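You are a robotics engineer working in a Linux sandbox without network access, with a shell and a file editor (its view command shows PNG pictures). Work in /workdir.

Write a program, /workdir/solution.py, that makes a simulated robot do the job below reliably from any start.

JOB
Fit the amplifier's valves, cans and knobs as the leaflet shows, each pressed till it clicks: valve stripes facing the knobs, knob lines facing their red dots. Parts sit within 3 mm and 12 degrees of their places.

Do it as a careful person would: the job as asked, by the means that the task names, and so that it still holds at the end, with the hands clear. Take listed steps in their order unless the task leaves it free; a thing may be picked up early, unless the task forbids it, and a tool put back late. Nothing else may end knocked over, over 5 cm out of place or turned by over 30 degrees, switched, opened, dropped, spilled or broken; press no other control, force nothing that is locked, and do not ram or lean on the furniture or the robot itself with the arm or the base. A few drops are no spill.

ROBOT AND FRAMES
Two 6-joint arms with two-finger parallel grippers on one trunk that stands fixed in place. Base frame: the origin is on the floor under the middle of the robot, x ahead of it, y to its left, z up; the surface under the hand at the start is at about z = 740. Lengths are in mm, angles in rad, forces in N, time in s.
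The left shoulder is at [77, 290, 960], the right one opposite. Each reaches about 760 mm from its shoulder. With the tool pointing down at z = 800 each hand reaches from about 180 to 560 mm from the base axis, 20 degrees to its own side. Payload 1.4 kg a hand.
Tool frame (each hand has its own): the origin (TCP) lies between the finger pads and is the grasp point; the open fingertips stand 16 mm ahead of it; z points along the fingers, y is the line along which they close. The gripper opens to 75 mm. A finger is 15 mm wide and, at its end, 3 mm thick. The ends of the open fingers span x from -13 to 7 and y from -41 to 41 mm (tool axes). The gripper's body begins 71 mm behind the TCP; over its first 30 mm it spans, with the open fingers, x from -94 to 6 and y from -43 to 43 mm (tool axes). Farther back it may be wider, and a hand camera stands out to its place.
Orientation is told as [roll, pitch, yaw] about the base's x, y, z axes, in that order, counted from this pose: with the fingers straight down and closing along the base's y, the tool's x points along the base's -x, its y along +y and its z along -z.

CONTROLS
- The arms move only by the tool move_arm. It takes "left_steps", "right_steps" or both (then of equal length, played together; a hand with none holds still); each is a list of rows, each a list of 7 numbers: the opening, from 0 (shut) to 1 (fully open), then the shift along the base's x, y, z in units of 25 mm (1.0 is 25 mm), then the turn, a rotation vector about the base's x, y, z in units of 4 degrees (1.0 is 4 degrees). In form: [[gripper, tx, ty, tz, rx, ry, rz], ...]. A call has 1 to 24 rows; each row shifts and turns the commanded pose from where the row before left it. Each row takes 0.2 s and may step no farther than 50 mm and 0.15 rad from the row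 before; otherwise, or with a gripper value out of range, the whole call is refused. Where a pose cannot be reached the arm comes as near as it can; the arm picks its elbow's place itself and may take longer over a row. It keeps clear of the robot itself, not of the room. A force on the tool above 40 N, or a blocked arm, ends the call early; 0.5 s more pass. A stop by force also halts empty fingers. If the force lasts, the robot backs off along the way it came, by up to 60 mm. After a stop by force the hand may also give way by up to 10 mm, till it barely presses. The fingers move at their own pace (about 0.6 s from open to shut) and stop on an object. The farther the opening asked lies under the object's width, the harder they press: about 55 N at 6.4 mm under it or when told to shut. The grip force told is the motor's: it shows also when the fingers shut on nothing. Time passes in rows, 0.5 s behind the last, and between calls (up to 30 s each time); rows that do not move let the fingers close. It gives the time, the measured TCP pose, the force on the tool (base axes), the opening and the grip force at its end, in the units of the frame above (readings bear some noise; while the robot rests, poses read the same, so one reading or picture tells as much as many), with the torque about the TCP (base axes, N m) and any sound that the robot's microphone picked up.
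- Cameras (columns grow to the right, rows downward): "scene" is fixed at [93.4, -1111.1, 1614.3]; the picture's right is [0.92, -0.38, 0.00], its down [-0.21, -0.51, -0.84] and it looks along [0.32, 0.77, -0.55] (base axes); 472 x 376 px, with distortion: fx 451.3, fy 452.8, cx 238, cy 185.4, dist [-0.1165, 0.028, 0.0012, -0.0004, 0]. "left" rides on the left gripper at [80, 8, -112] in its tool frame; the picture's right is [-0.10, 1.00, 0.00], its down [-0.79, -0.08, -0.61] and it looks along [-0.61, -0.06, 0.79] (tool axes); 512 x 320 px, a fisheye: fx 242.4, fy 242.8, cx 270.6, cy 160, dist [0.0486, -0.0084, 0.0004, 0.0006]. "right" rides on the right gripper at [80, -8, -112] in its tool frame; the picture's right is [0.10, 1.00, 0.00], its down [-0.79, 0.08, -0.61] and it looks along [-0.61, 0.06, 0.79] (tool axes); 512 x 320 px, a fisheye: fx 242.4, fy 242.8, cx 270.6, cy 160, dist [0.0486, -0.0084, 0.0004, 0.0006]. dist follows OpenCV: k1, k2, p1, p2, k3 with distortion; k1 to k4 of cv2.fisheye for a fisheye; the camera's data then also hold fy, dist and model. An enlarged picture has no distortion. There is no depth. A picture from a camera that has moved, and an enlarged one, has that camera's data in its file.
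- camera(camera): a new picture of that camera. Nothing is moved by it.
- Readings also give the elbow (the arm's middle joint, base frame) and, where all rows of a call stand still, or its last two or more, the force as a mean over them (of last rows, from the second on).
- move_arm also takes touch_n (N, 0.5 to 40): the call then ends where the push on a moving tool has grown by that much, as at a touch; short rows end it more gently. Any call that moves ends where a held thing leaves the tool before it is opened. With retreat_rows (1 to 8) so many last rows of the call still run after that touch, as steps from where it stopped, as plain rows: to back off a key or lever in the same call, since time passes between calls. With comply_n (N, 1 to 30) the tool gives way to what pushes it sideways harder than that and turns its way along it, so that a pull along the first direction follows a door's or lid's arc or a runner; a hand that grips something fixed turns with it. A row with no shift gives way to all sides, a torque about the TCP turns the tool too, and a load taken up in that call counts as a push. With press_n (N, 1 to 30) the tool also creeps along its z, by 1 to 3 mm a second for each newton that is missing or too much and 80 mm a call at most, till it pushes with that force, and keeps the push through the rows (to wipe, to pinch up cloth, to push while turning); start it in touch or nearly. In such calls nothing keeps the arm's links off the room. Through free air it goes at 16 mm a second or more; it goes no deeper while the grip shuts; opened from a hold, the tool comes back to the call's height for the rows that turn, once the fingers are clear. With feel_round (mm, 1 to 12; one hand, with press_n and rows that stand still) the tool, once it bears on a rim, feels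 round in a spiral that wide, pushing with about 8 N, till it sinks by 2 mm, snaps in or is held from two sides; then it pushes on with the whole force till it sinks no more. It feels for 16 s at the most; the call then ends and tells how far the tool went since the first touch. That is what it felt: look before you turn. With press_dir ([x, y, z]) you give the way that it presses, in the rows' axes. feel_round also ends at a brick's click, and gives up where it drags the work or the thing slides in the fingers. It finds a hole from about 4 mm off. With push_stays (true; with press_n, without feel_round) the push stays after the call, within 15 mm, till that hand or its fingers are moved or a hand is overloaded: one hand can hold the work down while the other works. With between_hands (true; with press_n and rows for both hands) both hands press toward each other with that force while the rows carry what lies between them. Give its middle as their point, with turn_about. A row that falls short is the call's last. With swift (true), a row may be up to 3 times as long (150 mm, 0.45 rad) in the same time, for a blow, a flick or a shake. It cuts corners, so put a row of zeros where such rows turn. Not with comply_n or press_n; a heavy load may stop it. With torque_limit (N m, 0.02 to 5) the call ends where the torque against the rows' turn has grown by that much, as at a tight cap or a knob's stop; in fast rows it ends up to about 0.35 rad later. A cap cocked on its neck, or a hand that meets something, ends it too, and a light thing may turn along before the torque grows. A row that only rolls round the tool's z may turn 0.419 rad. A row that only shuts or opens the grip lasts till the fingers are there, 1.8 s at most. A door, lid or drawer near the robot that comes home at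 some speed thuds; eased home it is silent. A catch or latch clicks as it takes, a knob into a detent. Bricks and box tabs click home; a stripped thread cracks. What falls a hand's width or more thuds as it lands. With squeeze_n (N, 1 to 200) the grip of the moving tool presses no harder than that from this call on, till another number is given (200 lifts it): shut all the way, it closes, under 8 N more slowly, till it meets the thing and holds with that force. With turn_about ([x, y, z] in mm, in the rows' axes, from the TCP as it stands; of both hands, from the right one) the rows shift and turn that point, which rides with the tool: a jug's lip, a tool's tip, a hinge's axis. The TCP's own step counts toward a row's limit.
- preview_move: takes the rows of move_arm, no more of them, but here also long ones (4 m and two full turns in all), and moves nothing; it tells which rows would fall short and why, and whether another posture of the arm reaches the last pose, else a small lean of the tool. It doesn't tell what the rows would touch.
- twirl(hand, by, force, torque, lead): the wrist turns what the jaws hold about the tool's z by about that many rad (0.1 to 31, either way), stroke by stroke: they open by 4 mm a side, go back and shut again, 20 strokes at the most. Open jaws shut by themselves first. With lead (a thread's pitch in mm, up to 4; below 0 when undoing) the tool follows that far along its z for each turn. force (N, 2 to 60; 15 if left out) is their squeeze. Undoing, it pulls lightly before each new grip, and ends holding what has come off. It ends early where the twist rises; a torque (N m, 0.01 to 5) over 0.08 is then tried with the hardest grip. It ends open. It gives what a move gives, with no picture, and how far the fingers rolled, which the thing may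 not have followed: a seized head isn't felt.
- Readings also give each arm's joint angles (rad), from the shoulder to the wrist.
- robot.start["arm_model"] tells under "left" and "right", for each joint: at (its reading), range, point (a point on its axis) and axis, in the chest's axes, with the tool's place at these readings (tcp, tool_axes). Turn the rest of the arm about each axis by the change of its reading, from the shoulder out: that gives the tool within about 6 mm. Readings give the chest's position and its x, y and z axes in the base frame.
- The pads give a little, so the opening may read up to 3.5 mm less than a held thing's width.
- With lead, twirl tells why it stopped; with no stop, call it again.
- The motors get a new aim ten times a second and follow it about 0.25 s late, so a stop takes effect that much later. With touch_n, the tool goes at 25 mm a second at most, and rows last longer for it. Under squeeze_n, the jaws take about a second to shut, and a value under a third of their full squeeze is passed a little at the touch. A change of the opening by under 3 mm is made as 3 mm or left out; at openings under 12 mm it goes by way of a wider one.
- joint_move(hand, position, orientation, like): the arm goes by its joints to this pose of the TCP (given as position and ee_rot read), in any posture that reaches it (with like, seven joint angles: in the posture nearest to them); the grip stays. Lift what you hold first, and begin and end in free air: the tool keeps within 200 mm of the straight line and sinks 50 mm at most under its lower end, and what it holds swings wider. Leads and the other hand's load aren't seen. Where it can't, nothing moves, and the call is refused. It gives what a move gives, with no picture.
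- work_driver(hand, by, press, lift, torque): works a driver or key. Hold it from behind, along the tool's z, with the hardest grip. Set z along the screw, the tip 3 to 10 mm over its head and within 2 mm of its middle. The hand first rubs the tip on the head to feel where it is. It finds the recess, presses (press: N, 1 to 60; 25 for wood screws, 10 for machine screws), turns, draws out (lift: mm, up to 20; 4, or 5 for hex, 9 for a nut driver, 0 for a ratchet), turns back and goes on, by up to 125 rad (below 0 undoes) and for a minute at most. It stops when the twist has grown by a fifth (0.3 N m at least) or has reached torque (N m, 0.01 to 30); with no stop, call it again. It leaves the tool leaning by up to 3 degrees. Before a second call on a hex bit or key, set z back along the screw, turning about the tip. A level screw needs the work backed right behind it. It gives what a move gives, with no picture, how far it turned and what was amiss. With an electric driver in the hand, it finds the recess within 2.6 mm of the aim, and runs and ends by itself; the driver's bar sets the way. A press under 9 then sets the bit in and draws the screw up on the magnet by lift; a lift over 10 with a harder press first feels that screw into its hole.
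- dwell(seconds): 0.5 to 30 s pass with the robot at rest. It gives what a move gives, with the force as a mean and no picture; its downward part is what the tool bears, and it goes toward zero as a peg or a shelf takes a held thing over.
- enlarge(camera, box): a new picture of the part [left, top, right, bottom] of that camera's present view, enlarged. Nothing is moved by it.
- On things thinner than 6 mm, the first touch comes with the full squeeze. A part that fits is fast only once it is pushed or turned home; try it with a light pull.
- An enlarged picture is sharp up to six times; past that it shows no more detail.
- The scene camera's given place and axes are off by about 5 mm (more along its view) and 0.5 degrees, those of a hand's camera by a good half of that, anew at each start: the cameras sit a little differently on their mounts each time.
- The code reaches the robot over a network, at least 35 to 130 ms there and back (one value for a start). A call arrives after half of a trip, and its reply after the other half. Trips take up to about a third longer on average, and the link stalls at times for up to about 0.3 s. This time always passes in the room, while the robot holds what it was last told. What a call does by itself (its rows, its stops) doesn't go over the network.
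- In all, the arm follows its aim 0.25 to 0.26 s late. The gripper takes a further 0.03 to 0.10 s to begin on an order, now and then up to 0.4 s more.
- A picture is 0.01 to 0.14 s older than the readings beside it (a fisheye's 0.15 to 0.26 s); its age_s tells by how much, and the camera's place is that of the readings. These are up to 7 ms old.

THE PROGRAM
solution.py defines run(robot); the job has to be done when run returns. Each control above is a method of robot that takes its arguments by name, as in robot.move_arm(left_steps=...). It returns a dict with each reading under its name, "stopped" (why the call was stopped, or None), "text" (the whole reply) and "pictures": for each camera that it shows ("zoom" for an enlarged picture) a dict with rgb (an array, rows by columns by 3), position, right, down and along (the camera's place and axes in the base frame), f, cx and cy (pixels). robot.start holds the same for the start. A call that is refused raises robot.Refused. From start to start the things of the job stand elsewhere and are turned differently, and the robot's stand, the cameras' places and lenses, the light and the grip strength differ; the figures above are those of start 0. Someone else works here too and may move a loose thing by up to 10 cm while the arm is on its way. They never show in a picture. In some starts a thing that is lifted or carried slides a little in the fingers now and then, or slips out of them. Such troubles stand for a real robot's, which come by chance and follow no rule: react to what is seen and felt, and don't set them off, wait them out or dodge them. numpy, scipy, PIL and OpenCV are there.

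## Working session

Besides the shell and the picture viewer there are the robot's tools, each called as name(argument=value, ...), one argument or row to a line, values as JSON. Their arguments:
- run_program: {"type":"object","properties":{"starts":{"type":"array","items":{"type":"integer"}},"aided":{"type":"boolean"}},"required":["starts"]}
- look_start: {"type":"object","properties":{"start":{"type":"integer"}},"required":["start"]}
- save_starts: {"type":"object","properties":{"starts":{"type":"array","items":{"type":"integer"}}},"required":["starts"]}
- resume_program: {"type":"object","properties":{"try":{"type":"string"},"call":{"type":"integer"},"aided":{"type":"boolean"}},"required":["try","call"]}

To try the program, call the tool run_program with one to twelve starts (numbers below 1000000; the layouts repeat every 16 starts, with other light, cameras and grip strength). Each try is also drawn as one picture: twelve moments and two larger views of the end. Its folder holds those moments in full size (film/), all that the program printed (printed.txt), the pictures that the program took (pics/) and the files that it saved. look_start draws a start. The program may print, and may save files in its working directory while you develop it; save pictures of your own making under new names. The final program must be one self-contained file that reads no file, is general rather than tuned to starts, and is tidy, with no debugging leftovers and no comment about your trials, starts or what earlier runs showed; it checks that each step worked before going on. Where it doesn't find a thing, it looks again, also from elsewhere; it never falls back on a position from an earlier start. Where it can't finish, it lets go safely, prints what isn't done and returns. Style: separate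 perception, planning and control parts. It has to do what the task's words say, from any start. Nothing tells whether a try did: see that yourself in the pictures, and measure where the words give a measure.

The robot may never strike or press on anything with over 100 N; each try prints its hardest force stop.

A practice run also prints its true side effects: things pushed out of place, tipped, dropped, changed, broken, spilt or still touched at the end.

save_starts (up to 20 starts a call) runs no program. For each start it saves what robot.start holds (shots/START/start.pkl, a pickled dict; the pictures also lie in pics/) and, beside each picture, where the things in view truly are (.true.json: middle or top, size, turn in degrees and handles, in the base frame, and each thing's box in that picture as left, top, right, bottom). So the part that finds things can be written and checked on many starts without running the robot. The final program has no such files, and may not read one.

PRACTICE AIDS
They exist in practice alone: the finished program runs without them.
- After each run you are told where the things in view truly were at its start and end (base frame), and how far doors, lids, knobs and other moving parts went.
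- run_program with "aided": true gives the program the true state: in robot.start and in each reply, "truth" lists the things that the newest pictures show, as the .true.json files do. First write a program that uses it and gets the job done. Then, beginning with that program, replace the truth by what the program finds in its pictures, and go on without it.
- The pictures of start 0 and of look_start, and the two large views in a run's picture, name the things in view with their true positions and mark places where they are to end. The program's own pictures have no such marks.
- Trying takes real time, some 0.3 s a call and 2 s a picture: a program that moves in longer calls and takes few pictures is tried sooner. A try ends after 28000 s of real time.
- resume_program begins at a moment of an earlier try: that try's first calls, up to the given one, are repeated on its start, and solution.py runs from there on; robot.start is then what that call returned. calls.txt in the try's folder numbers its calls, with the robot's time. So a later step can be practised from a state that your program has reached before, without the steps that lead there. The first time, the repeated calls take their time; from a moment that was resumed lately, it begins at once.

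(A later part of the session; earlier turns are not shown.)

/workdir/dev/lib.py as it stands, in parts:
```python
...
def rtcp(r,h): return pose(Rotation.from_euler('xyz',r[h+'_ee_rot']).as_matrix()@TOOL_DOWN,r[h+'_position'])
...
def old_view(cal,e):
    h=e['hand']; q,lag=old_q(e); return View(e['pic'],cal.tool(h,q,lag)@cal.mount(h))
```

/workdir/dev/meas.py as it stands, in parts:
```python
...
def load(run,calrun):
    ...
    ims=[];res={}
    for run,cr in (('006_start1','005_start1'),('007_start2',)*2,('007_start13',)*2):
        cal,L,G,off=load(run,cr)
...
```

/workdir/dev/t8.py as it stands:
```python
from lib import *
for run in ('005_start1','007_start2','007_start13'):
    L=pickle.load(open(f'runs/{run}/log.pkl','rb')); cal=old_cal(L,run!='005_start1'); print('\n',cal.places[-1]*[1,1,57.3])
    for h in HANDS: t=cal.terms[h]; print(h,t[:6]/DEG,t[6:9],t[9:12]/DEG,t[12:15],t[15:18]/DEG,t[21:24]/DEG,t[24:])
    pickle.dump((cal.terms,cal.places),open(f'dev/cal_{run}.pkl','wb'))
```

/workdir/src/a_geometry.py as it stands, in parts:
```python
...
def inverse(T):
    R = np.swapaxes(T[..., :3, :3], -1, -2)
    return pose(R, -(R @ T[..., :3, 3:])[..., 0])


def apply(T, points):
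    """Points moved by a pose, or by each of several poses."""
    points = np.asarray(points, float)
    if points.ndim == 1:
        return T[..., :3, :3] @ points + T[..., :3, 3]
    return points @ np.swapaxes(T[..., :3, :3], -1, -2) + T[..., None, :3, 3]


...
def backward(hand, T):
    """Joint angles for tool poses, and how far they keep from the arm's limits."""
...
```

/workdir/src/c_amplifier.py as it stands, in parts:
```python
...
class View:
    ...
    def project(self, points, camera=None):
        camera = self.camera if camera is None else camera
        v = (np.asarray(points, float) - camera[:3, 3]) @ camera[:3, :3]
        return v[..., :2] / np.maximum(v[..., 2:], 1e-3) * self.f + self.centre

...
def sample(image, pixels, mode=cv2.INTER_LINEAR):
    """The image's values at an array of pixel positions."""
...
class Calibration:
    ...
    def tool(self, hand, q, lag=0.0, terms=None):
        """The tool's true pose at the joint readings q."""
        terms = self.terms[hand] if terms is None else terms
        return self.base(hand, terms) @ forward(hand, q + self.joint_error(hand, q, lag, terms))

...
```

View /workdir/view/a.png

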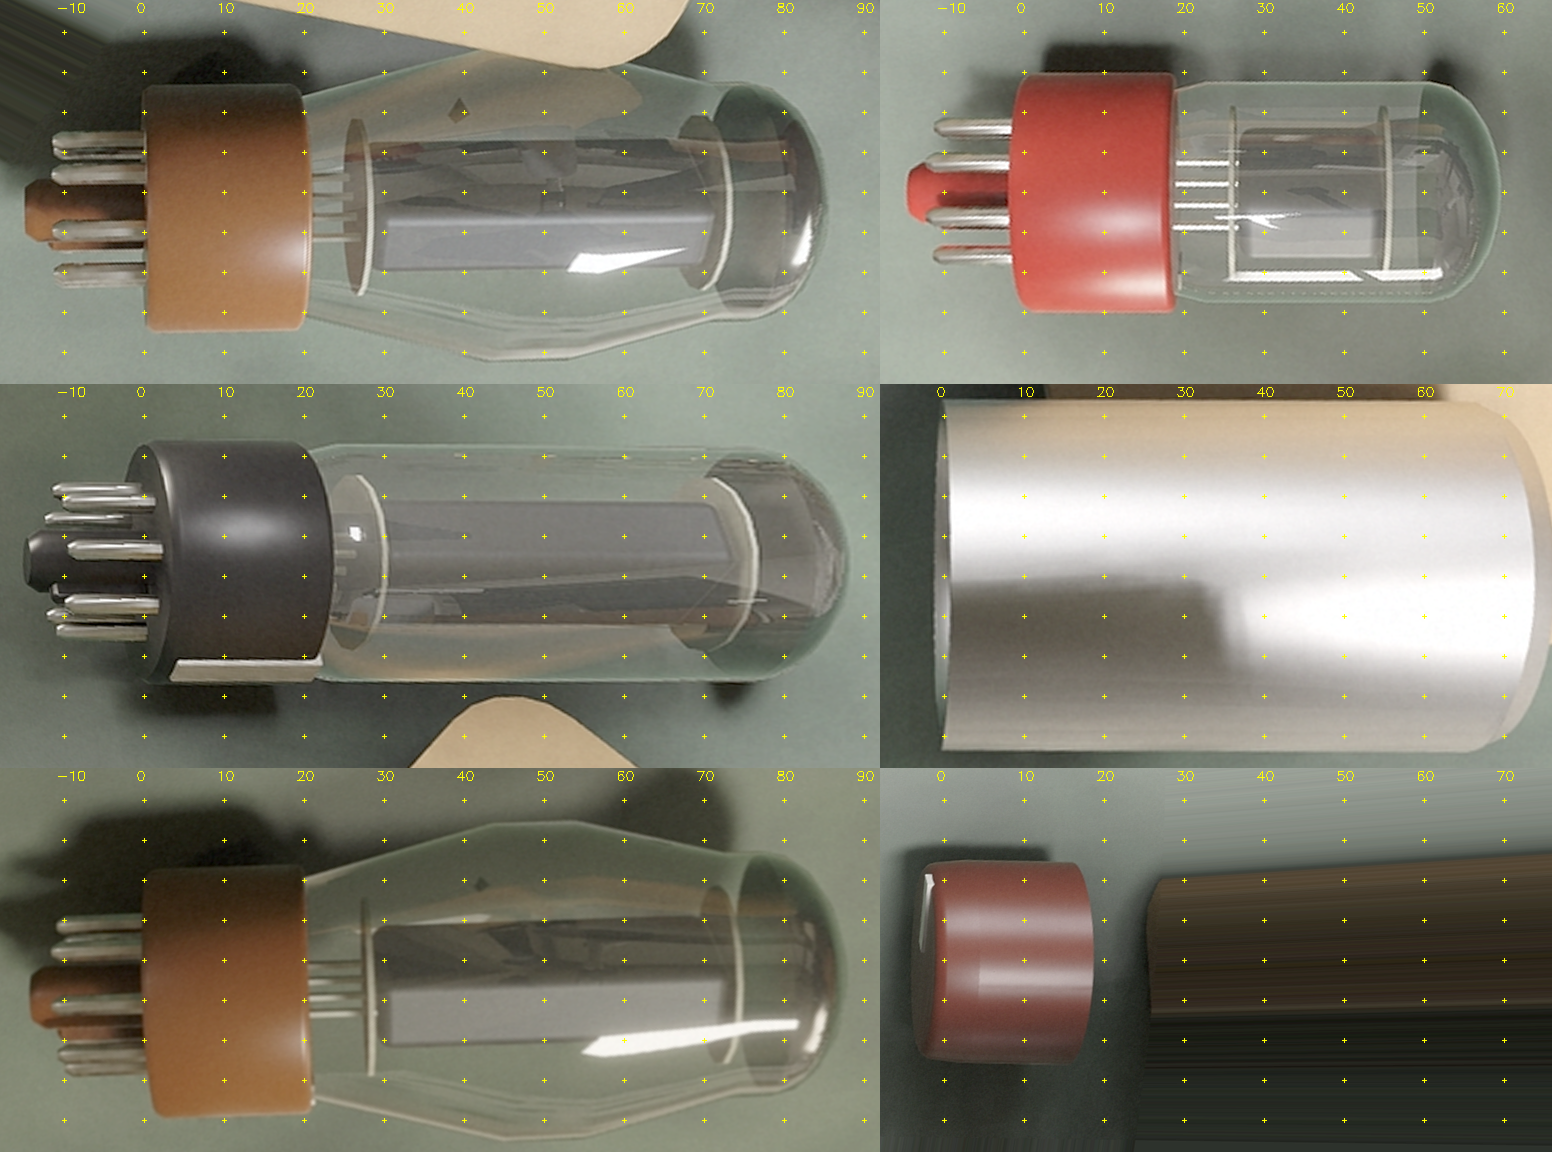

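```bash
cd /workdir; python3 dev/t8.py >/dev/null; cat > dev/t10.py <<'E'
from meas import *
cal,L,G,off=load('006_start1','005_start1')
def tl(e):
    r=e['read']; return cal.tool('right',backward('right',rtcp(r,'right'))[0])
def plane(e,ax,val,a0,a1,z0,z1,s):
    v=old_view(cal,e); T=tl(e); a,z=np.meshgrid(np.arange(a0*s,a1*s)/s,np.arange(z0*s,z1*s)/s)
    P=np.stack([a,0*a+val,z] if ax=='y' else [0*a+val,a,z],-1)
    im=sample(v.rgb,v.project(apply(T,P.reshape(-1,3))).reshape(z.shape+(2,)),cv2.INTER_CUBIC); im=(255*(im/255.)**.5).astype(np.uint8)
    st=10 if s>3 else 20
    for aa in range(int(np.ceil(a0/st))*st,a1,st):
        for zz in range(int(np.ceil(z0/st))*st,z1,st): cv2.drawMarker(im,(int((aa-a0)*s),int((zz-z0)*s)),(255,255,0),cv2.MARKER_CROSS,5); cv2.putText(im,str(zz),(0,int((zz-z0)*s)+4),0,.4,(255,0,0))
        cv2.putText(im,str(aa),(int((aa-a0)*s)-10,10),0,.35,(255,0,0))
    print(apply(inverse(T),v.camera[:3,3]),e['read']['right_gripper_width']); return im
a=np.hstack([plane(L[34],'y',0,-90,20,-95,25,5),plane(L[40],'x',-3,-55,55,-95,25,5),plane(L[37],'x',-3,-55,55,-95,25,5)])
b=np.hstack([plane(L[33],'y',0,-150,130,-280,20,2),plane(L[36],'x',-44,-130,130,-280,20,2),plane(L[42],'x',80,-110,110,-280,20,2)])
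b=np.pad(b,((0,0),(0,a.shape[1]-b.shape[1]),(0,0)))
cv2.imwrite('view/a.png',np.vstack([a,b])[...,::-1])
E
python3 dev/t10.py
```

```text
[-42.27 345.03 -61.64] 0.0
[-344.13  -41.59  -65.94] 0.0
[-344.69  -41.23  -66.52] 75.0
[-42.27 345.03 -61.64] 0.0
[-344.69  -41.23  -66.52] 75.0
[318.97 133.68 -65.81] 38.0
```

View /workdir/view/a.png

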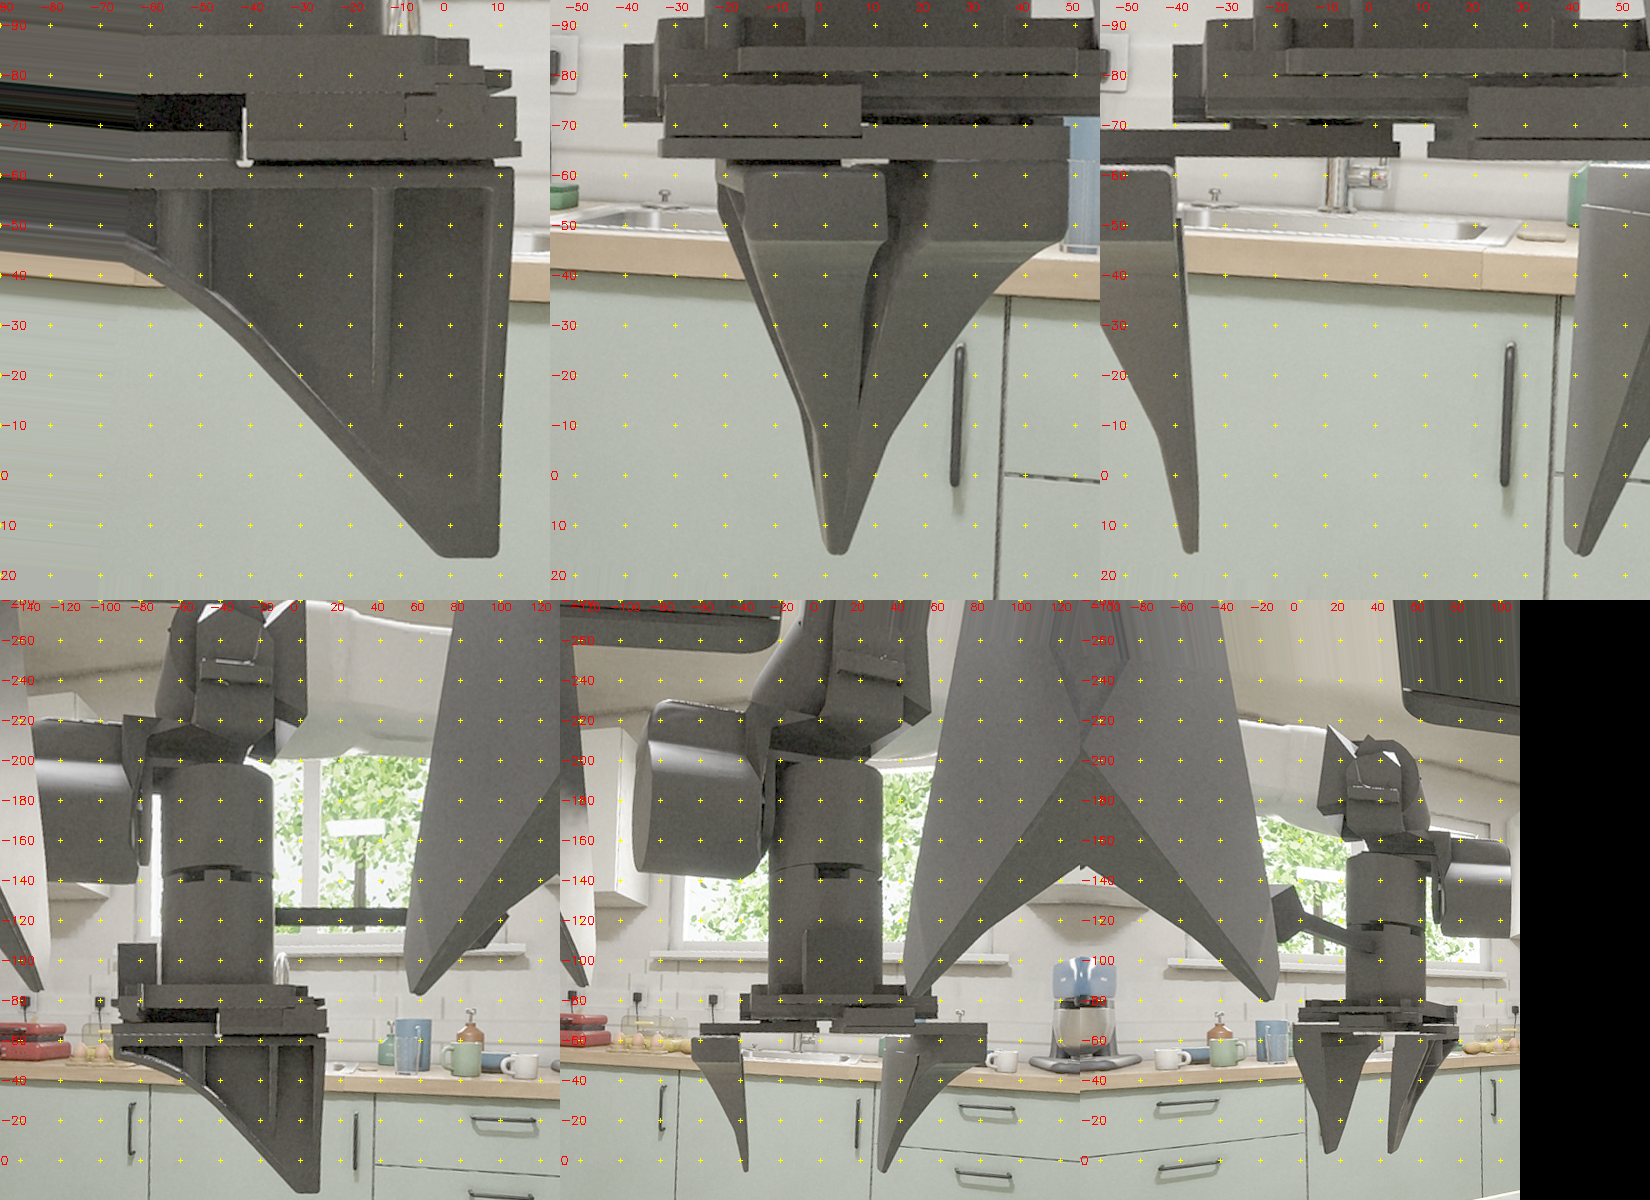

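```bash
cd /workdir; ls -la . src dev runs; wc -l src/*.py dev/*.py
```

```text
.:
total 44
drwxr-xr-x  9 agent agent 4096 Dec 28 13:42 .
drwxr-xr-x 22 root  root  4096 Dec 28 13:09 ..
drwxr-xr-x  3 agent agent 4096 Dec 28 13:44 dev
drwxr-xr-x  2 agent agent 4096 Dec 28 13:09 pics
drwxr-xr-x 10 agent agent 4096 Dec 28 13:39 runs
drwxr-xr-x 23 agent agent 4096 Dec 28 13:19 shots
-rw-r--r--  1 agent agent 1014 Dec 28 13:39 solution.py
drwxr-xr-x  2 agent agent 4096 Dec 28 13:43 src
drwxr-xr-x  3 agent agent 4096 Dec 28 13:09 start0
drwxr-xr-x  2 agent agent 4096 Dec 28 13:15 view

dev:
total 57092
drwxr-xr-x 3 agent agent     4096 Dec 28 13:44 .
drwxr-xr-x 9 agent agent     4096 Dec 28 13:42 ..
drwxr-xr-x 2 agent agent     4096 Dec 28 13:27 __pycache__
-rw-r--r-- 1 agent agent   138698 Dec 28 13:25 ba.pkl
-rw-r--r-- 1 agent agent     6536 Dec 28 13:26 base.py
-rw-r--r-- 1 agent agent      736 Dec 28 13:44 cal_005_start1.pkl
-rw-r--r-- 1 agent agent      736 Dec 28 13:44 cal_007_start13.pkl
-rw-r--r-- 1 agent agent      736 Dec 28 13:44 cal_007_start2.pkl
-rw-r--r-- 1 agent agent 58221691 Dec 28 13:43 fits.pkl
-rw-r--r-- 1 agent agent     1540 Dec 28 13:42 lib.py
-rw-r--r-- 1 agent agent     4894 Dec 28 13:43 meas.py
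-rw-r--r-- 1 agent agent      437 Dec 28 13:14 mont.py
-rw-r--r-- 1 agent agent     1000 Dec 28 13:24 sheet.py
-rw-r--r-- 1 agent agent     1274 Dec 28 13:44 t10.py
-rw-r--r-- 1 agent agent      848 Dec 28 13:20 t2.py
-rw-r--r-- 1 agent agent      857 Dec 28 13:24 t3.py
-rw-r--r-- 1 agent agent     4152 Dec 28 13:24 t4.py
-rw-r--r-- 1 agent agent     1780 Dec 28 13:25 t5.py
-rw-r--r-- 1 agent agent     2522 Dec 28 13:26 t6.py
-rw-r--r-- 1 agent agent      804 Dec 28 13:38 t7.py
-rw-r--r-- 1 agent agent      385 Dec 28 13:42 t8.py
-rw-r--r-- 1 agent agent      651 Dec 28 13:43 t9.py
-rw-r--r-- 1 agent agent     1386 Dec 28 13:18 t_kin.py

runs:
total 40
drwxr-xr-x 10 agent agent 4096 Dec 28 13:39 .
drwxr-xr-x  9 agent agent 4096 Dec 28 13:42 ..
drwxr-xr-x  4 agent agent 4096 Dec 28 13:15 002_start1
drwxr-xr-x  4 agent agent 4096 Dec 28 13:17 003_start1
drwxr-xr-x  4 agent agent 4096 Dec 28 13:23 005_start1
drwxr-xr-x  4 agent agent 4096 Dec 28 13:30 006_start1
drwxr-xr-x  4 agent agent 4096 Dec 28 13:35 007_start13
drwxr-xr-x  4 agent agent 4096 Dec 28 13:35 007_start2
drwxr-xr-x  4 agent agent 4096 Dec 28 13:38 008_start10
drwxr-xr-x  4 agent agent 4096 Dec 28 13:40 009_start10

src:
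total 40
drwxr-xr-x 2 agent agent  4096 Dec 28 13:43 .
drwxr-xr-x 9 agent agent  4096 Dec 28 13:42 ..
-rw-r--r-- 1 agent agent   314 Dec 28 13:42 0_head.py
-rw-r--r-- 1 agent agent  6262 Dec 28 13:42 a_geometry.py
-rw-r--r-- 1 agent agent  1453 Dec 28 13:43 b_things.py
-rw-r--r-- 1 agent agent 12526 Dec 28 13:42 c_amplifier.py
   14 src/0_head.py
  168 src/a_geometry.py
   33 src/b_things.py
  258 src/c_amplifier.py
  105 dev/base.py
   26 dev/lib.py
   71 dev/meas.py
   11 dev/mont.py
   13 dev/sheet.py
   17 dev/t10.py
   19 dev/t2.py
   14 dev/t3.py
   68 dev/t4.py
   31 dev/t5.py
   38 dev/t6.py
   12 dev/t7.py
    5 dev/t8.py
    9 dev/t9.py
   25 dev/t_kin.py
  937 total
```

```bash
cd /workdir; cat src/0_head.py src/a_geometry.py src/b_things.py
```

```text
"""Fits the valves, screening cans and knobs of a valve amplifier with two arms."""

import base64
import itertools
import zlib
from dataclasses import dataclass, field

import cv2
import numpy as np
from scipy import ndimage
from scipy.optimize import least_squares
from scipy.spatial.transform import Rotation


# ======================================================================================
# Geometry and kinematics (mm, rad, base frame; a pose is a 4 x 4 matrix)
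# ======================================================================================

HANDS = ("left", "right")
SIDE = {"left": 1.0, "right": -1.0}
OTHER = {"left": "right", "right": "left"}
UP = np.array([0.0, 0.0, 1.0])
TOOL_DOWN = np.diag([-1.0, 1.0, -1.0])
FULL_OPENING = 75.0
JOINT_LOW = np.array([-2.583, -1.536, 0.035, -1.536, 0.035, -2.059])
JOINT_HIGH = np.array([3.019, 2.059, 3.054, 1.536, 3.107, 2.059])
JOINT_STIFFNESS = np.array([80.0, 80.0, 80.0, 10.0, 10.0, 10.0])  # N m / rad
DEG = np.pi / 180


def turn(axis, angle):
    """Rotation matrices about the coordinate axis 0, 1 or 2."""
    angle = np.asarray(angle, float)
    i, j = (axis + 1) % 3, (axis + 2) % 3
    R = np.zeros(angle.shape + (3, 3))
    R[..., axis, axis] = 1
    R[..., i, i] = R[..., j, j] = np.cos(angle)
    R[..., j, i] = np.sin(angle)
    R[..., i, j] = -R[..., j, i]
    return R


def rotation(vector):
    return cv2.Rodrigues(np.asarray(vector, float))[0]


def rotation_vector(R):
    return Rotation.from_matrix(R).as_rotvec()


def pose(R=np.eye(3), p=(0.0, 0.0, 0.0)):
    R, p = np.asarray(R, float), np.asarray(p, float)
    T = np.zeros(np.broadcast_shapes(R.shape[:-2], p.shape[:-1]) + (4, 4))
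    T[..., :3, :3], T[..., :3, 3], T[..., 3, 3] = R, p, 1
    return T


def inverse(T):
    R = np.swapaxes(T[..., :3, :3], -1, -2)
    return pose(R, -(R @ T[..., :3, 3:])[..., 0])


def apply(T, points):
    """Points moved by a pose, or by each of several poses."""
    points = np.asarray(points, float)
    if points.ndim == 1:
        return T[..., :3, :3] @ points + T[..., :3, 3]
    return points @ np.swapaxes(T[..., :3, :3], -1, -2) + T[..., None, :3, 3]


def shifted(T, by):
    return pose(T[..., :3, :3], T[..., :3, 3] + by)


def nudged(T, x):
    """T shifted by x[:3] and turned by x[3:] along its own axes."""
    return T @ pose(rotation(x[3:6]), x[:3])


def difference(A, B):
    """The nudge that takes A to B."""
    D = inverse(A) @ B
    return np.concatenate([D[..., :3, 3], rotation_vector(D[..., :3, :3])], -1)


def distance(A, B):
    """Shift and turn between two poses."""
    d = difference(A, B)
    return np.linalg.norm(d[..., :3], axis=-1), np.linalg.norm(d[..., 3:], axis=-1)


def straight(A, B, step, step_turn=0.1):
    """Evenly spaced poses after A up to B."""
    far, angle = distance(A, B)
    count = max(1, int(np.ceil(max(far / step, angle / step_turn))))
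    d = difference(A, B)
    return np.array([nudged(A, d * k / count) for k in range(1, count + 1)])


def unit(v):
    return v / np.maximum(np.linalg.norm(v, axis=-1, keepdims=True), 1e-9)


def wrapped(angle):
    return (angle + np.pi) % (2 * np.pi) - np.pi


def along_axis(axis, origin, toward=(1.0, 0.01, 0.02)):
    """A pose with its z along axis and its x as near to `toward` as can be."""
    z = unit(np.asarray(axis, float))
    y = unit(np.cross(z, toward))
    return pose(np.stack([np.cross(y, z), y, z], -1), origin)


def arm_chain(hand, q):
    """Tool pose, joint origins and joint axes at the joint angles q (..., 6)."""
    s = SIDE[hand]
    q = np.asarray(q, float)
    turret = turn(2, -s * q[..., 0])
    upper = turret @ turn(1, q[..., 1])
    fore = upper @ turn(1, q[..., 2] - np.pi / 2)
    wrist = fore @ turn(1, q[..., 3])
    neck = wrist @ turn(2, s * (q[..., 4] - np.pi / 2))
    flange = neck @ turn(0, -s * q[..., 5])
    points = [np.broadcast_to([60.0, 300 * s, 960.0], q.shape[:-1] + (3,))]
    for R, link in ((turret, (20, 0, 0)), (upper, (0, 0, 264)), (fore, (245, 0, 60)),
                    (wrist, (74, 0, 0)), (neck, (0, 0, 0))):
        points.append(points[-1] + R @ np.array(link, float))
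    pitch = turret[..., 1]
    axes = [-s * turret[..., 2], pitch, pitch, pitch, s * wrist[..., 2], -s * neck[..., 0]]
    tool = pose(flange @ turn(1, np.pi / 2), points[-1] + flange @ np.array([166.3, 0, -44]))
    return tool, np.stack(points, -2), np.stack(axes, -2)


def forward(hand, q):
    return arm_chain(hand, q)[0]


def jacobian(hand, q):
    """The tool's shift (m) and turn for each joint, 6 x 6."""
    tool, points, axes = arm_chain(hand, q)
    return np.vstack([np.cross(axes, (tool[:3, 3] - points) / 1000).T, axes.T])


def backward(hand, T):
    """Joint angles for tool poses, and how far they keep from the arm's limits."""
    s = SIDE[hand]
    R = T[..., :3, :3]
    wrist = T[..., :3, 3] - R @ np.array([44, 0, 166.3]) - np.array([60, 300 * s, 960])
    heading = np.arctan2(wrist[..., 1], wrist[..., 0])
    R = turn(2, -heading) @ R
    pitch = wrapped(np.arctan2(-R[..., 2, 2], R[..., 0, 2]) - np.pi / 2) + np.pi / 2
    swing = np.arcsin(np.clip(R[..., 1, 2], -1, 1))
    top = np.sin(pitch)[..., None] * R[..., 0, :] + np.cos(pitch)[..., None] * R[..., 2, :]
    roll = np.arctan2(top[..., 1], -top[..., 0])
    out = np.hypot(wrist[..., 0], wrist[..., 1]) - 20 - 74 * np.cos(pitch)
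    high = wrist[..., 2] + 74 * np.sin(pitch)
    reach, upper, fore = np.hypot(out, high), 264.0, np.hypot(245, 60)
    lead = np.arccos(np.clip((upper**2 + reach**2 - fore**2) / (2 * upper * reach), -1, 1))
    bend = np.arccos(np.clip((reach**2 - upper**2 - fore**2) / (2 * upper * fore), -1, 1))
    shoulder = np.arctan2(out, high) - lead
    elbow = bend + np.arctan2(60, 245)
    q = np.stack([-s * heading, shoulder, elbow, pitch - shoulder - elbow + np.pi / 2,
                  np.pi / 2 + s * swing, -s * roll], -1)
    margin = np.minimum(np.minimum(q - JOINT_LOW, JOINT_HIGH - q).min(-1), (bend - 0.2) / 2)
    return q, margin


def weight_torques(hand, q):
    """Rough torque of the hand's own weight on the three wrist joints."""
    tool, points, axes = arm_chain(hand, q)
    lever = (apply(tool, (30, 0, -120))[..., None, :] - points) / 1000
    return np.sum(np.cross(lever, -10 * UP) * axes, -1) * [0, 0, 0, 1, 1, 1]


def camera_mount(hand):
    """The nominal pose of a hand's camera in its tool frame."""
    along = unit(np.array([-80, -8 * SIDE[hand], 103.5]))
    right = unit(np.cross(along, UP))
    return pose(np.stack([right, np.cross(along, right), along], 1), (79.8, 7.5 * SIDE[hand], -111.6))


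# ======================================================================================
# The things of the job
# ======================================================================================

TABLE_Z = 740.0
BOARD_Z = 758.0
PLATE_Z = 795.0
SOCKETS = ((0, 62), (-108, -4), (108, -4), (-40, -6), (40, -6))
DIALS = ((0, -68, 21), (-82, -70, 16.5), (82, -70, 16.5))


@dataclass(eq=False)
class Kind:
    """A turned part. Its z is its axis, with z = 0 at the face that sits on the plate."""
    name: str
    pieces: tuple       # (label, profile as rows of radius and height) of each convex piece
    rims: tuple         # (radius, height, +1 if seen from above or -1 if from below)


def valve(name, base_label, base_height, bulb):
    base = np.array([(15, 0), (15, base_height)], float)
    return Kind(name, ((base_label, base), (1, np.array(bulb, float))), ())


RECTIFIER = valve("rectifier valve", 2, 20, [(13, 20), (19.5, 55), (13, 75), (8, 82), (0, 84)])
POWER = valve("power valve", 3, 20, [(14, 20), (14, 74), (10, 83), (0, 86)])
DRIVER = valve("driver valve", 4, 18, [(14, 18), (14, 48), (10, 57), (0, 60)])
CAN = Kind("screening can", ((5, np.array([(22, 0), (22, 66), (19, 69)], float)),), ())
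VOLUME = Kind("volume knob", ((6, np.array([(17, 0), (17, 17), (16, 18)], float)),), ())
TONE = Kind("tone knob", ((7, np.array([(12.5, 0), (12.5, 17), (11.5, 18)], float)),), ())
KINDS = (RECTIFIER, POWER, DRIVER, CAN, VOLUME, TONE)
```

```bash
cd /workdir; cat src/c_amplifier.py
```

```text
# ======================================================================================
# Perception: pictures, the amplifier's plate, and calibration of the arms on it
# ======================================================================================

class View:
    """A pinhole picture and the camera's pose."""

    def __init__(self, picture, camera):
        self.rgb = picture["rgb"]
        self.f = picture["f"]
        self.centre = np.array([picture["cx"], picture["cy"]], float)
        self.camera = camera
        self.size = np.array(self.rgb.shape[1::-1])

    def project(self, points, camera=None):
        camera = self.camera if camera is None else camera
        v = (np.asarray(points, float) - camera[:3, 3]) @ camera[:3, :3]
        return v[..., :2] / np.maximum(v[..., 2:], 1e-3) * self.f + self.centre

    def inside(self, pixels, border=1):
        return np.all((pixels >= border) & (pixels <= self.size - 1 - border), -1)

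    def rays(self, pixels):
        v = (np.asarray(pixels, float) - self.centre) / self.f
        return unit(np.concatenate([v, np.ones_like(v[..., :1])], -1) @ self.camera[:3, :3].T)

    def at_height(self, pixels, z):
        rays = self.rays(pixels)
        return self.camera[:3, 3] + rays * (z - self.camera[2, 3]) / rays[..., 2:]


def sample(image, pixels, mode=cv2.INTER_LINEAR):
    """The image's values at an array of pixel positions."""
    flat = np.clip(pixels, -1e4, 1e4).reshape(-1, 2).astype(np.float32)
    spare = -len(flat) % 256
    grid = np.pad(flat, ((0, spare), (0, 0))).reshape(-1, 256, 2)
    values = cv2.remap(image, grid, None, mode, borderMode=cv2.BORDER_REPLICATE)
    return values.reshape((-1,) + image.shape[2:])[:len(flat)].reshape(pixels.shape[:-1] + image.shape[2:])


def plane_grid(xs, ys, z=0.0):
    x, y = np.meshgrid(xs, ys)
    return np.stack([x, y, np.full(x.shape, float(z))], -1)


def parabola_peak(before, at, after):
    return (before - after) / np.minimum(2 * (before - 2 * at + after), -1e-9)


def plate_dots():
    """Centres and radii of the sockets' pin holes and the dials' dots, in the amplifier's frame."""
    dots = [(x + 8.78 * np.cos(a), y + 8.78 * np.sin(a), 0, 1.4)
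            for x, y in SOCKETS for a in np.radians(np.arange(22.5, 360, 45))]
    dots += [(x - r * np.sin(k * 30 * DEG), y + r * np.cos(k * 30 * DEG), 0, 0.7 if k else 1.7)
             for x, y, r in DIALS for k in range(-4, 5)]
    return np.array(dots)[:, :3], np.array(dots)[:, 3]


DOTS, DOT_RADII = plate_dots()


def match_dots(view, camera, window):
    """Indices and pixels of the dots seen within `window` mm of where the camera expects them."""
    scale = 5
    green = view.rgb[..., 1].astype(np.float32)
    found, pixels = [], []
    for i, (dot, radius) in enumerate(zip(DOTS, DOT_RADII)):
        half = int((radius + 1.3) * scale)
        span = np.arange(-half - int(window * scale), half + int(window * scale) + 1) / scale
        grid = view.project(dot + plane_grid(span, span), camera)
        if not view.inside(grid[::len(span) - 1, ::len(span) - 1]).all():
            continue
        patch = sample(green, grid, cv2.INTER_CUBIC)
        ring = np.hypot(*np.mgrid[-half:half + 1, -half:half + 1]) > radius * scale
        template = cv2.GaussianBlur(ring.astype(np.float32), (0, 0), 0.4 * scale)
        score = cv2.matchTemplate(patch, template, cv2.TM_CCOEFF_NORMED)
        _, best, _, (u, v) = cv2.minMaxLoc(score)
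        core = patch[v:v + 2 * half + 1, u:u + 2 * half + 1]
        if best < 0.75 or min(u, v) == 0 or max(u, v) == len(score) - 1 \
                or core[half, half] > 0.9 * np.median(core[ring]) - 3:
            continue
        peak = np.array([u + parabola_peak(*score[v, u - 1:u + 2]),
                         v + parabola_peak(*score[v - 1:v + 2, u])])
        found.append(i)
        pixels.append(view.project(dot + np.append((peak - (len(score) - 1) / 2) / scale, 0), camera))
    return np.array(found, int), np.array(pixels).reshape(-1, 2)


def fit_camera(view, points, pixels, start, prior, spread, noise):
    """The camera pose that puts the points on the pixels, its information matrix and the misses."""
    def misses(x):
        return (view.project(points, nudged(start, x)) - pixels) / noise

    x, steps = np.zeros(6), np.repeat([1e-3, 1e-5], 3)
    for softness in (20, 10, 5, 3, 2, 2, 2):
        e = misses(x)
        J = np.stack([(misses(x + d) - e).ravel() / d.sum() for d in np.diag(steps)], 1)
        w = np.repeat(1 / (1 + np.sum(e**2, 1) / softness**2), 2)
        information = J.T @ (J * w[:, None])
        pull = difference(prior, nudged(start, x)) / spread**2
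        x -= np.linalg.solve(information + np.diag(spread**-2), J.T @ (w * e.ravel()) + pull)
    return nudged(start, x), information, np.linalg.norm(misses(x), axis=1) * noise


@dataclass
class PlateFix:
    """Where a camera is in the amplifier's frame, by the dots that it sees."""
    camera: np.ndarray
    information: np.ndarray
    dots: np.ndarray


def track_plate(view, guess, spread):
    """Refines a camera pose (amplifier's frame) that is within about 2 mm on the plate."""
    camera = guess
    for window in (2.6, 1.8, 1.0):
        found, pixels = match_dots(view, camera, window)
        if len(found) < 5:
            return None
        camera, information, miss = fit_camera(view, DOTS[found], pixels, camera, guess, spread, 0.15)
    good = found[miss < 0.5]
    return PlateFix(camera, information, good) if len(good) >= max(5, 0.6 * len(found)) else None


def plate_anchors(view):
    """Places at the plate's height that look like empty sockets (kind 0) or red dots (kind 1)."""
    grid = plane_grid(np.arange(180, 800, 0.8), np.arange(-400, 400, 0.8), PLATE_Z)
    pixels = view.project(grid)
    flat = np.log(sample(view.rgb, pixels).astype(np.float32) + 8)
    seen = view.inside(pixels, 4)
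    radius = np.hypot(*np.mgrid[-21:22, -21:22]) * 0.8
    socket = np.select([radius < 4.3, radius < 7.4, radius < 10.2, radius < 13.6, radius < 16],
                       [0.0, 1.0, 0.65, 1.0, 0.4], 0.8).astype(np.float32)
    like_socket = cv2.matchTemplate(np.pad(np.exp(flat[..., 1]), 21, "edge"),
                                    cv2.GaussianBlur(socket, (0, 0), 1), cv2.TM_CCOEFF_NORMED)
    red = flat[..., 0] - flat[..., 1]
    like_dot = cv2.GaussianBlur(red, (0, 0), 1) - ndimage.grey_opening(cv2.GaussianBlur(red, (0, 0), 1), 9)
    like_dot *= cv2.GaussianBlur(flat[..., 1], (0, 0), 5) > np.percentile(flat[..., 1][seen], 50)
    anchors = []
    for kind, (score, least) in enumerate(((like_socket, 0.45), (like_dot, 0.15))):
        peaks = seen & (score > least) & (score == ndimage.maximum_filter(score, 15))
        order = np.argsort(-score[peaks])[:12]
        anchors += [(kind, complex(x, y)) for x, y, _ in grid[peaks][order]]
    return anchors


def search_plate(view, spread):
    """Finds the plate anywhere in a view whose pose is only roughly known."""
    model = [(0, complex(x, y)) for x, y in SOCKETS] + [(1, complex(x, y + r)) for x, y, r in DIALS]
    anchors = plate_anchors(view)
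    guesses = {}
    for (ka, a), (kb, b) in itertools.combinations(anchors, 2):
        for (km, m), (kn, n) in itertools.permutations(model, 2):
            factor = (b - a) / (n - m)
            if (ka, kb) != (km, kn) or not 0.82 < abs(factor) < 1.2:
                continue
            pairs = [(p, c) for kp, p in model for kc, c in anchors
                     if kp == kc and abs(a + (p - m) * factor - c) < 3 + 0.07 * min(abs(p - m), abs(p - n))]
            guesses[frozenset(pairs)] = (len(pairs) - 3 * abs(np.log(abs(factor))), pairs, a - m * factor, factor)
    for _, pairs, origin, factor in sorted(guesses.values(), key=lambda g: -g[0])[:6]:
        prior = inverse(pose(turn(2, np.angle(factor)), (origin.real, origin.imag, PLATE_Z))) @ view.camera
        points = np.array([(p.real, p.imag, 0) for p, _ in pairs])
        pixels = view.project([(c.real, c.imag, PLATE_Z) for _, c in pairs])
        camera = fit_camera(view, points, pixels, prior, prior, spread, 1.0)[0]
        fix = track_plate(view, camera, spread)
        if fix and len(fix.dots) >= 12:
            return fix
    return None


class Calibration:
    """How each arm and camera differs from its readings, learnt from views of the plate.

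    An arm's terms: joint offsets, base shift and turn, camera shift and turn, the wrist's sag
    per unit of torque, and the share of a joint's lag that is play.
    """
    EXPECTED = np.concatenate([np.zeros(18), [0, 0, 0, 0.3 * DEG, 0.3 * DEG, 0.3 * DEG], np.zeros(6)])
    SPREAD = np.concatenate([np.array([1, 1, 1, 2.5, 2.5, 2.5]) * DEG, [8, 8, 3], np.array([0.5, 0.8, 0.3]) * DEG,
                             [2.5, 2.5, 3.5], [0.3 * DEG] * 3, np.array([1e-3] * 3 + [0.2] * 3) * DEG,
                             [0.4, 0.05, 0.05, 0.15, 0.15, 0.15]])
    SCATTER = np.array([0.35, 0.35, 0.3, 0.07 * DEG, 0.07 * DEG, 0.07 * DEG])

    def __init__(self):
        self.terms = {hand: self.EXPECTED.copy() for hand in HANDS}
        self.sightings = {hand: [] for hand in HANDS}
        self.places = []

    @property
    def amplifier(self):
        return self.amplifier_pose(self.places[-1])

    @staticmethod
    def amplifier_pose(place):
        return pose(turn(2, place[..., 2]), place * [1, 1, 0] + PLATE_Z * UP)

    def base(self, hand, terms):
        shoulder = np.array([60, 300 * SIDE[hand], 960])
        R = rotation(terms[9:12])
        return pose(R, shoulder - R @ shoulder + terms[6:9])

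    def joint_error(self, hand, q, lag=0.0, terms=None):
        terms = self.terms[hand] if terms is None else terms
        return terms[:6] + terms[18:24] * weight_torques(hand, q) + terms[24:] * np.clip(lag, -DEG / 2, DEG / 2)

    def tool(self, hand, q, lag=0.0, terms=None):
        """The tool's true pose at the joint readings q."""
        terms = self.terms[hand] if terms is None else terms
        return self.base(hand, terms) @ forward(hand, q + self.joint_error(hand, q, lag, terms))

    def mount(self, hand, terms=None):
        return nudged(camera_mount(hand), (self.terms[hand] if terms is None else terms)[12:18])

    def joints(self, hand, T):
        """The joint readings that put the tool truly at T, and their margin to the limits."""
        true, margin = backward(hand, inverse(self.base(hand, self.terms[hand])) @ T)
        q = true - self.joint_error(hand, true)
        return q, np.minimum(np.minimum(q - JOINT_LOW, JOINT_HIGH - q).min(-1), margin + 0.02)

    def spread(self, hand):
        """How far a camera may be from where this calibration expects it."""
        if len(self.sightings[hand]) < 3:
            return np.array([15, 15, 15, 4 * DEG, 4 * DEG, 4 * DEG])
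        return self.SCATTER * (6 if len(self.sightings[hand]) < 6 else 2)

    def new_place(self, T):
        self.places.append(np.array([T[0, 3], T[1, 3], np.arctan2(T[1, 0], T[0, 0])]))

    def add(self, hand, q, lag, fix):
        covariance = np.linalg.inv(fix.information + 1e-6 * np.eye(6)) + np.diag(self.SCATTER**2)
        weight = np.linalg.cholesky(np.linalg.inv(covariance)).T
        self.sightings[hand].append((q, lag, fix.camera, weight, len(self.places) - 1))

    def solve(self):
        data = {hand: [np.array(column) for column in zip(*self.sightings[hand][:8] + self.sightings[hand][8:][-50:])]
                for hand in HANDS}
        count = len(self.EXPECTED)

        def unpack(x):
            terms = self.EXPECTED + x[:2 * count].reshape(2, count) * self.SPREAD
            return dict(zip(HANDS, terms)), x[2 * count:].reshape(-1, 3) * [1, 1, 0.01]

        def misses(x):
            terms, places = unpack(x)
            out = [x[:2 * count]]
            for hand in HANDS:
                if data[hand]:
                    q, lag, seen, weight, place = data[hand]
                    expected = self.tool(hand, q, lag, terms[hand]) @ self.mount(hand, terms[hand])
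                    e = (weight @ difference(self.amplifier_pose(places[place]) @ seen, expected)[..., None])[..., 0]
                    out.append((e / (1 + np.sum(e**2, 1, keepdims=True) / 30) ** 0.25).ravel())
            return np.concatenate(out)

        start = np.concatenate([(self.terms[hand] - self.EXPECTED) / self.SPREAD for hand in HANDS]
                               + [place / [1, 1, 0.01] for place in self.places])
        self.terms, places = unpack(least_squares(misses, start, max_nfev=12, ftol=1e-4).x)
        self.places = list(places)
```

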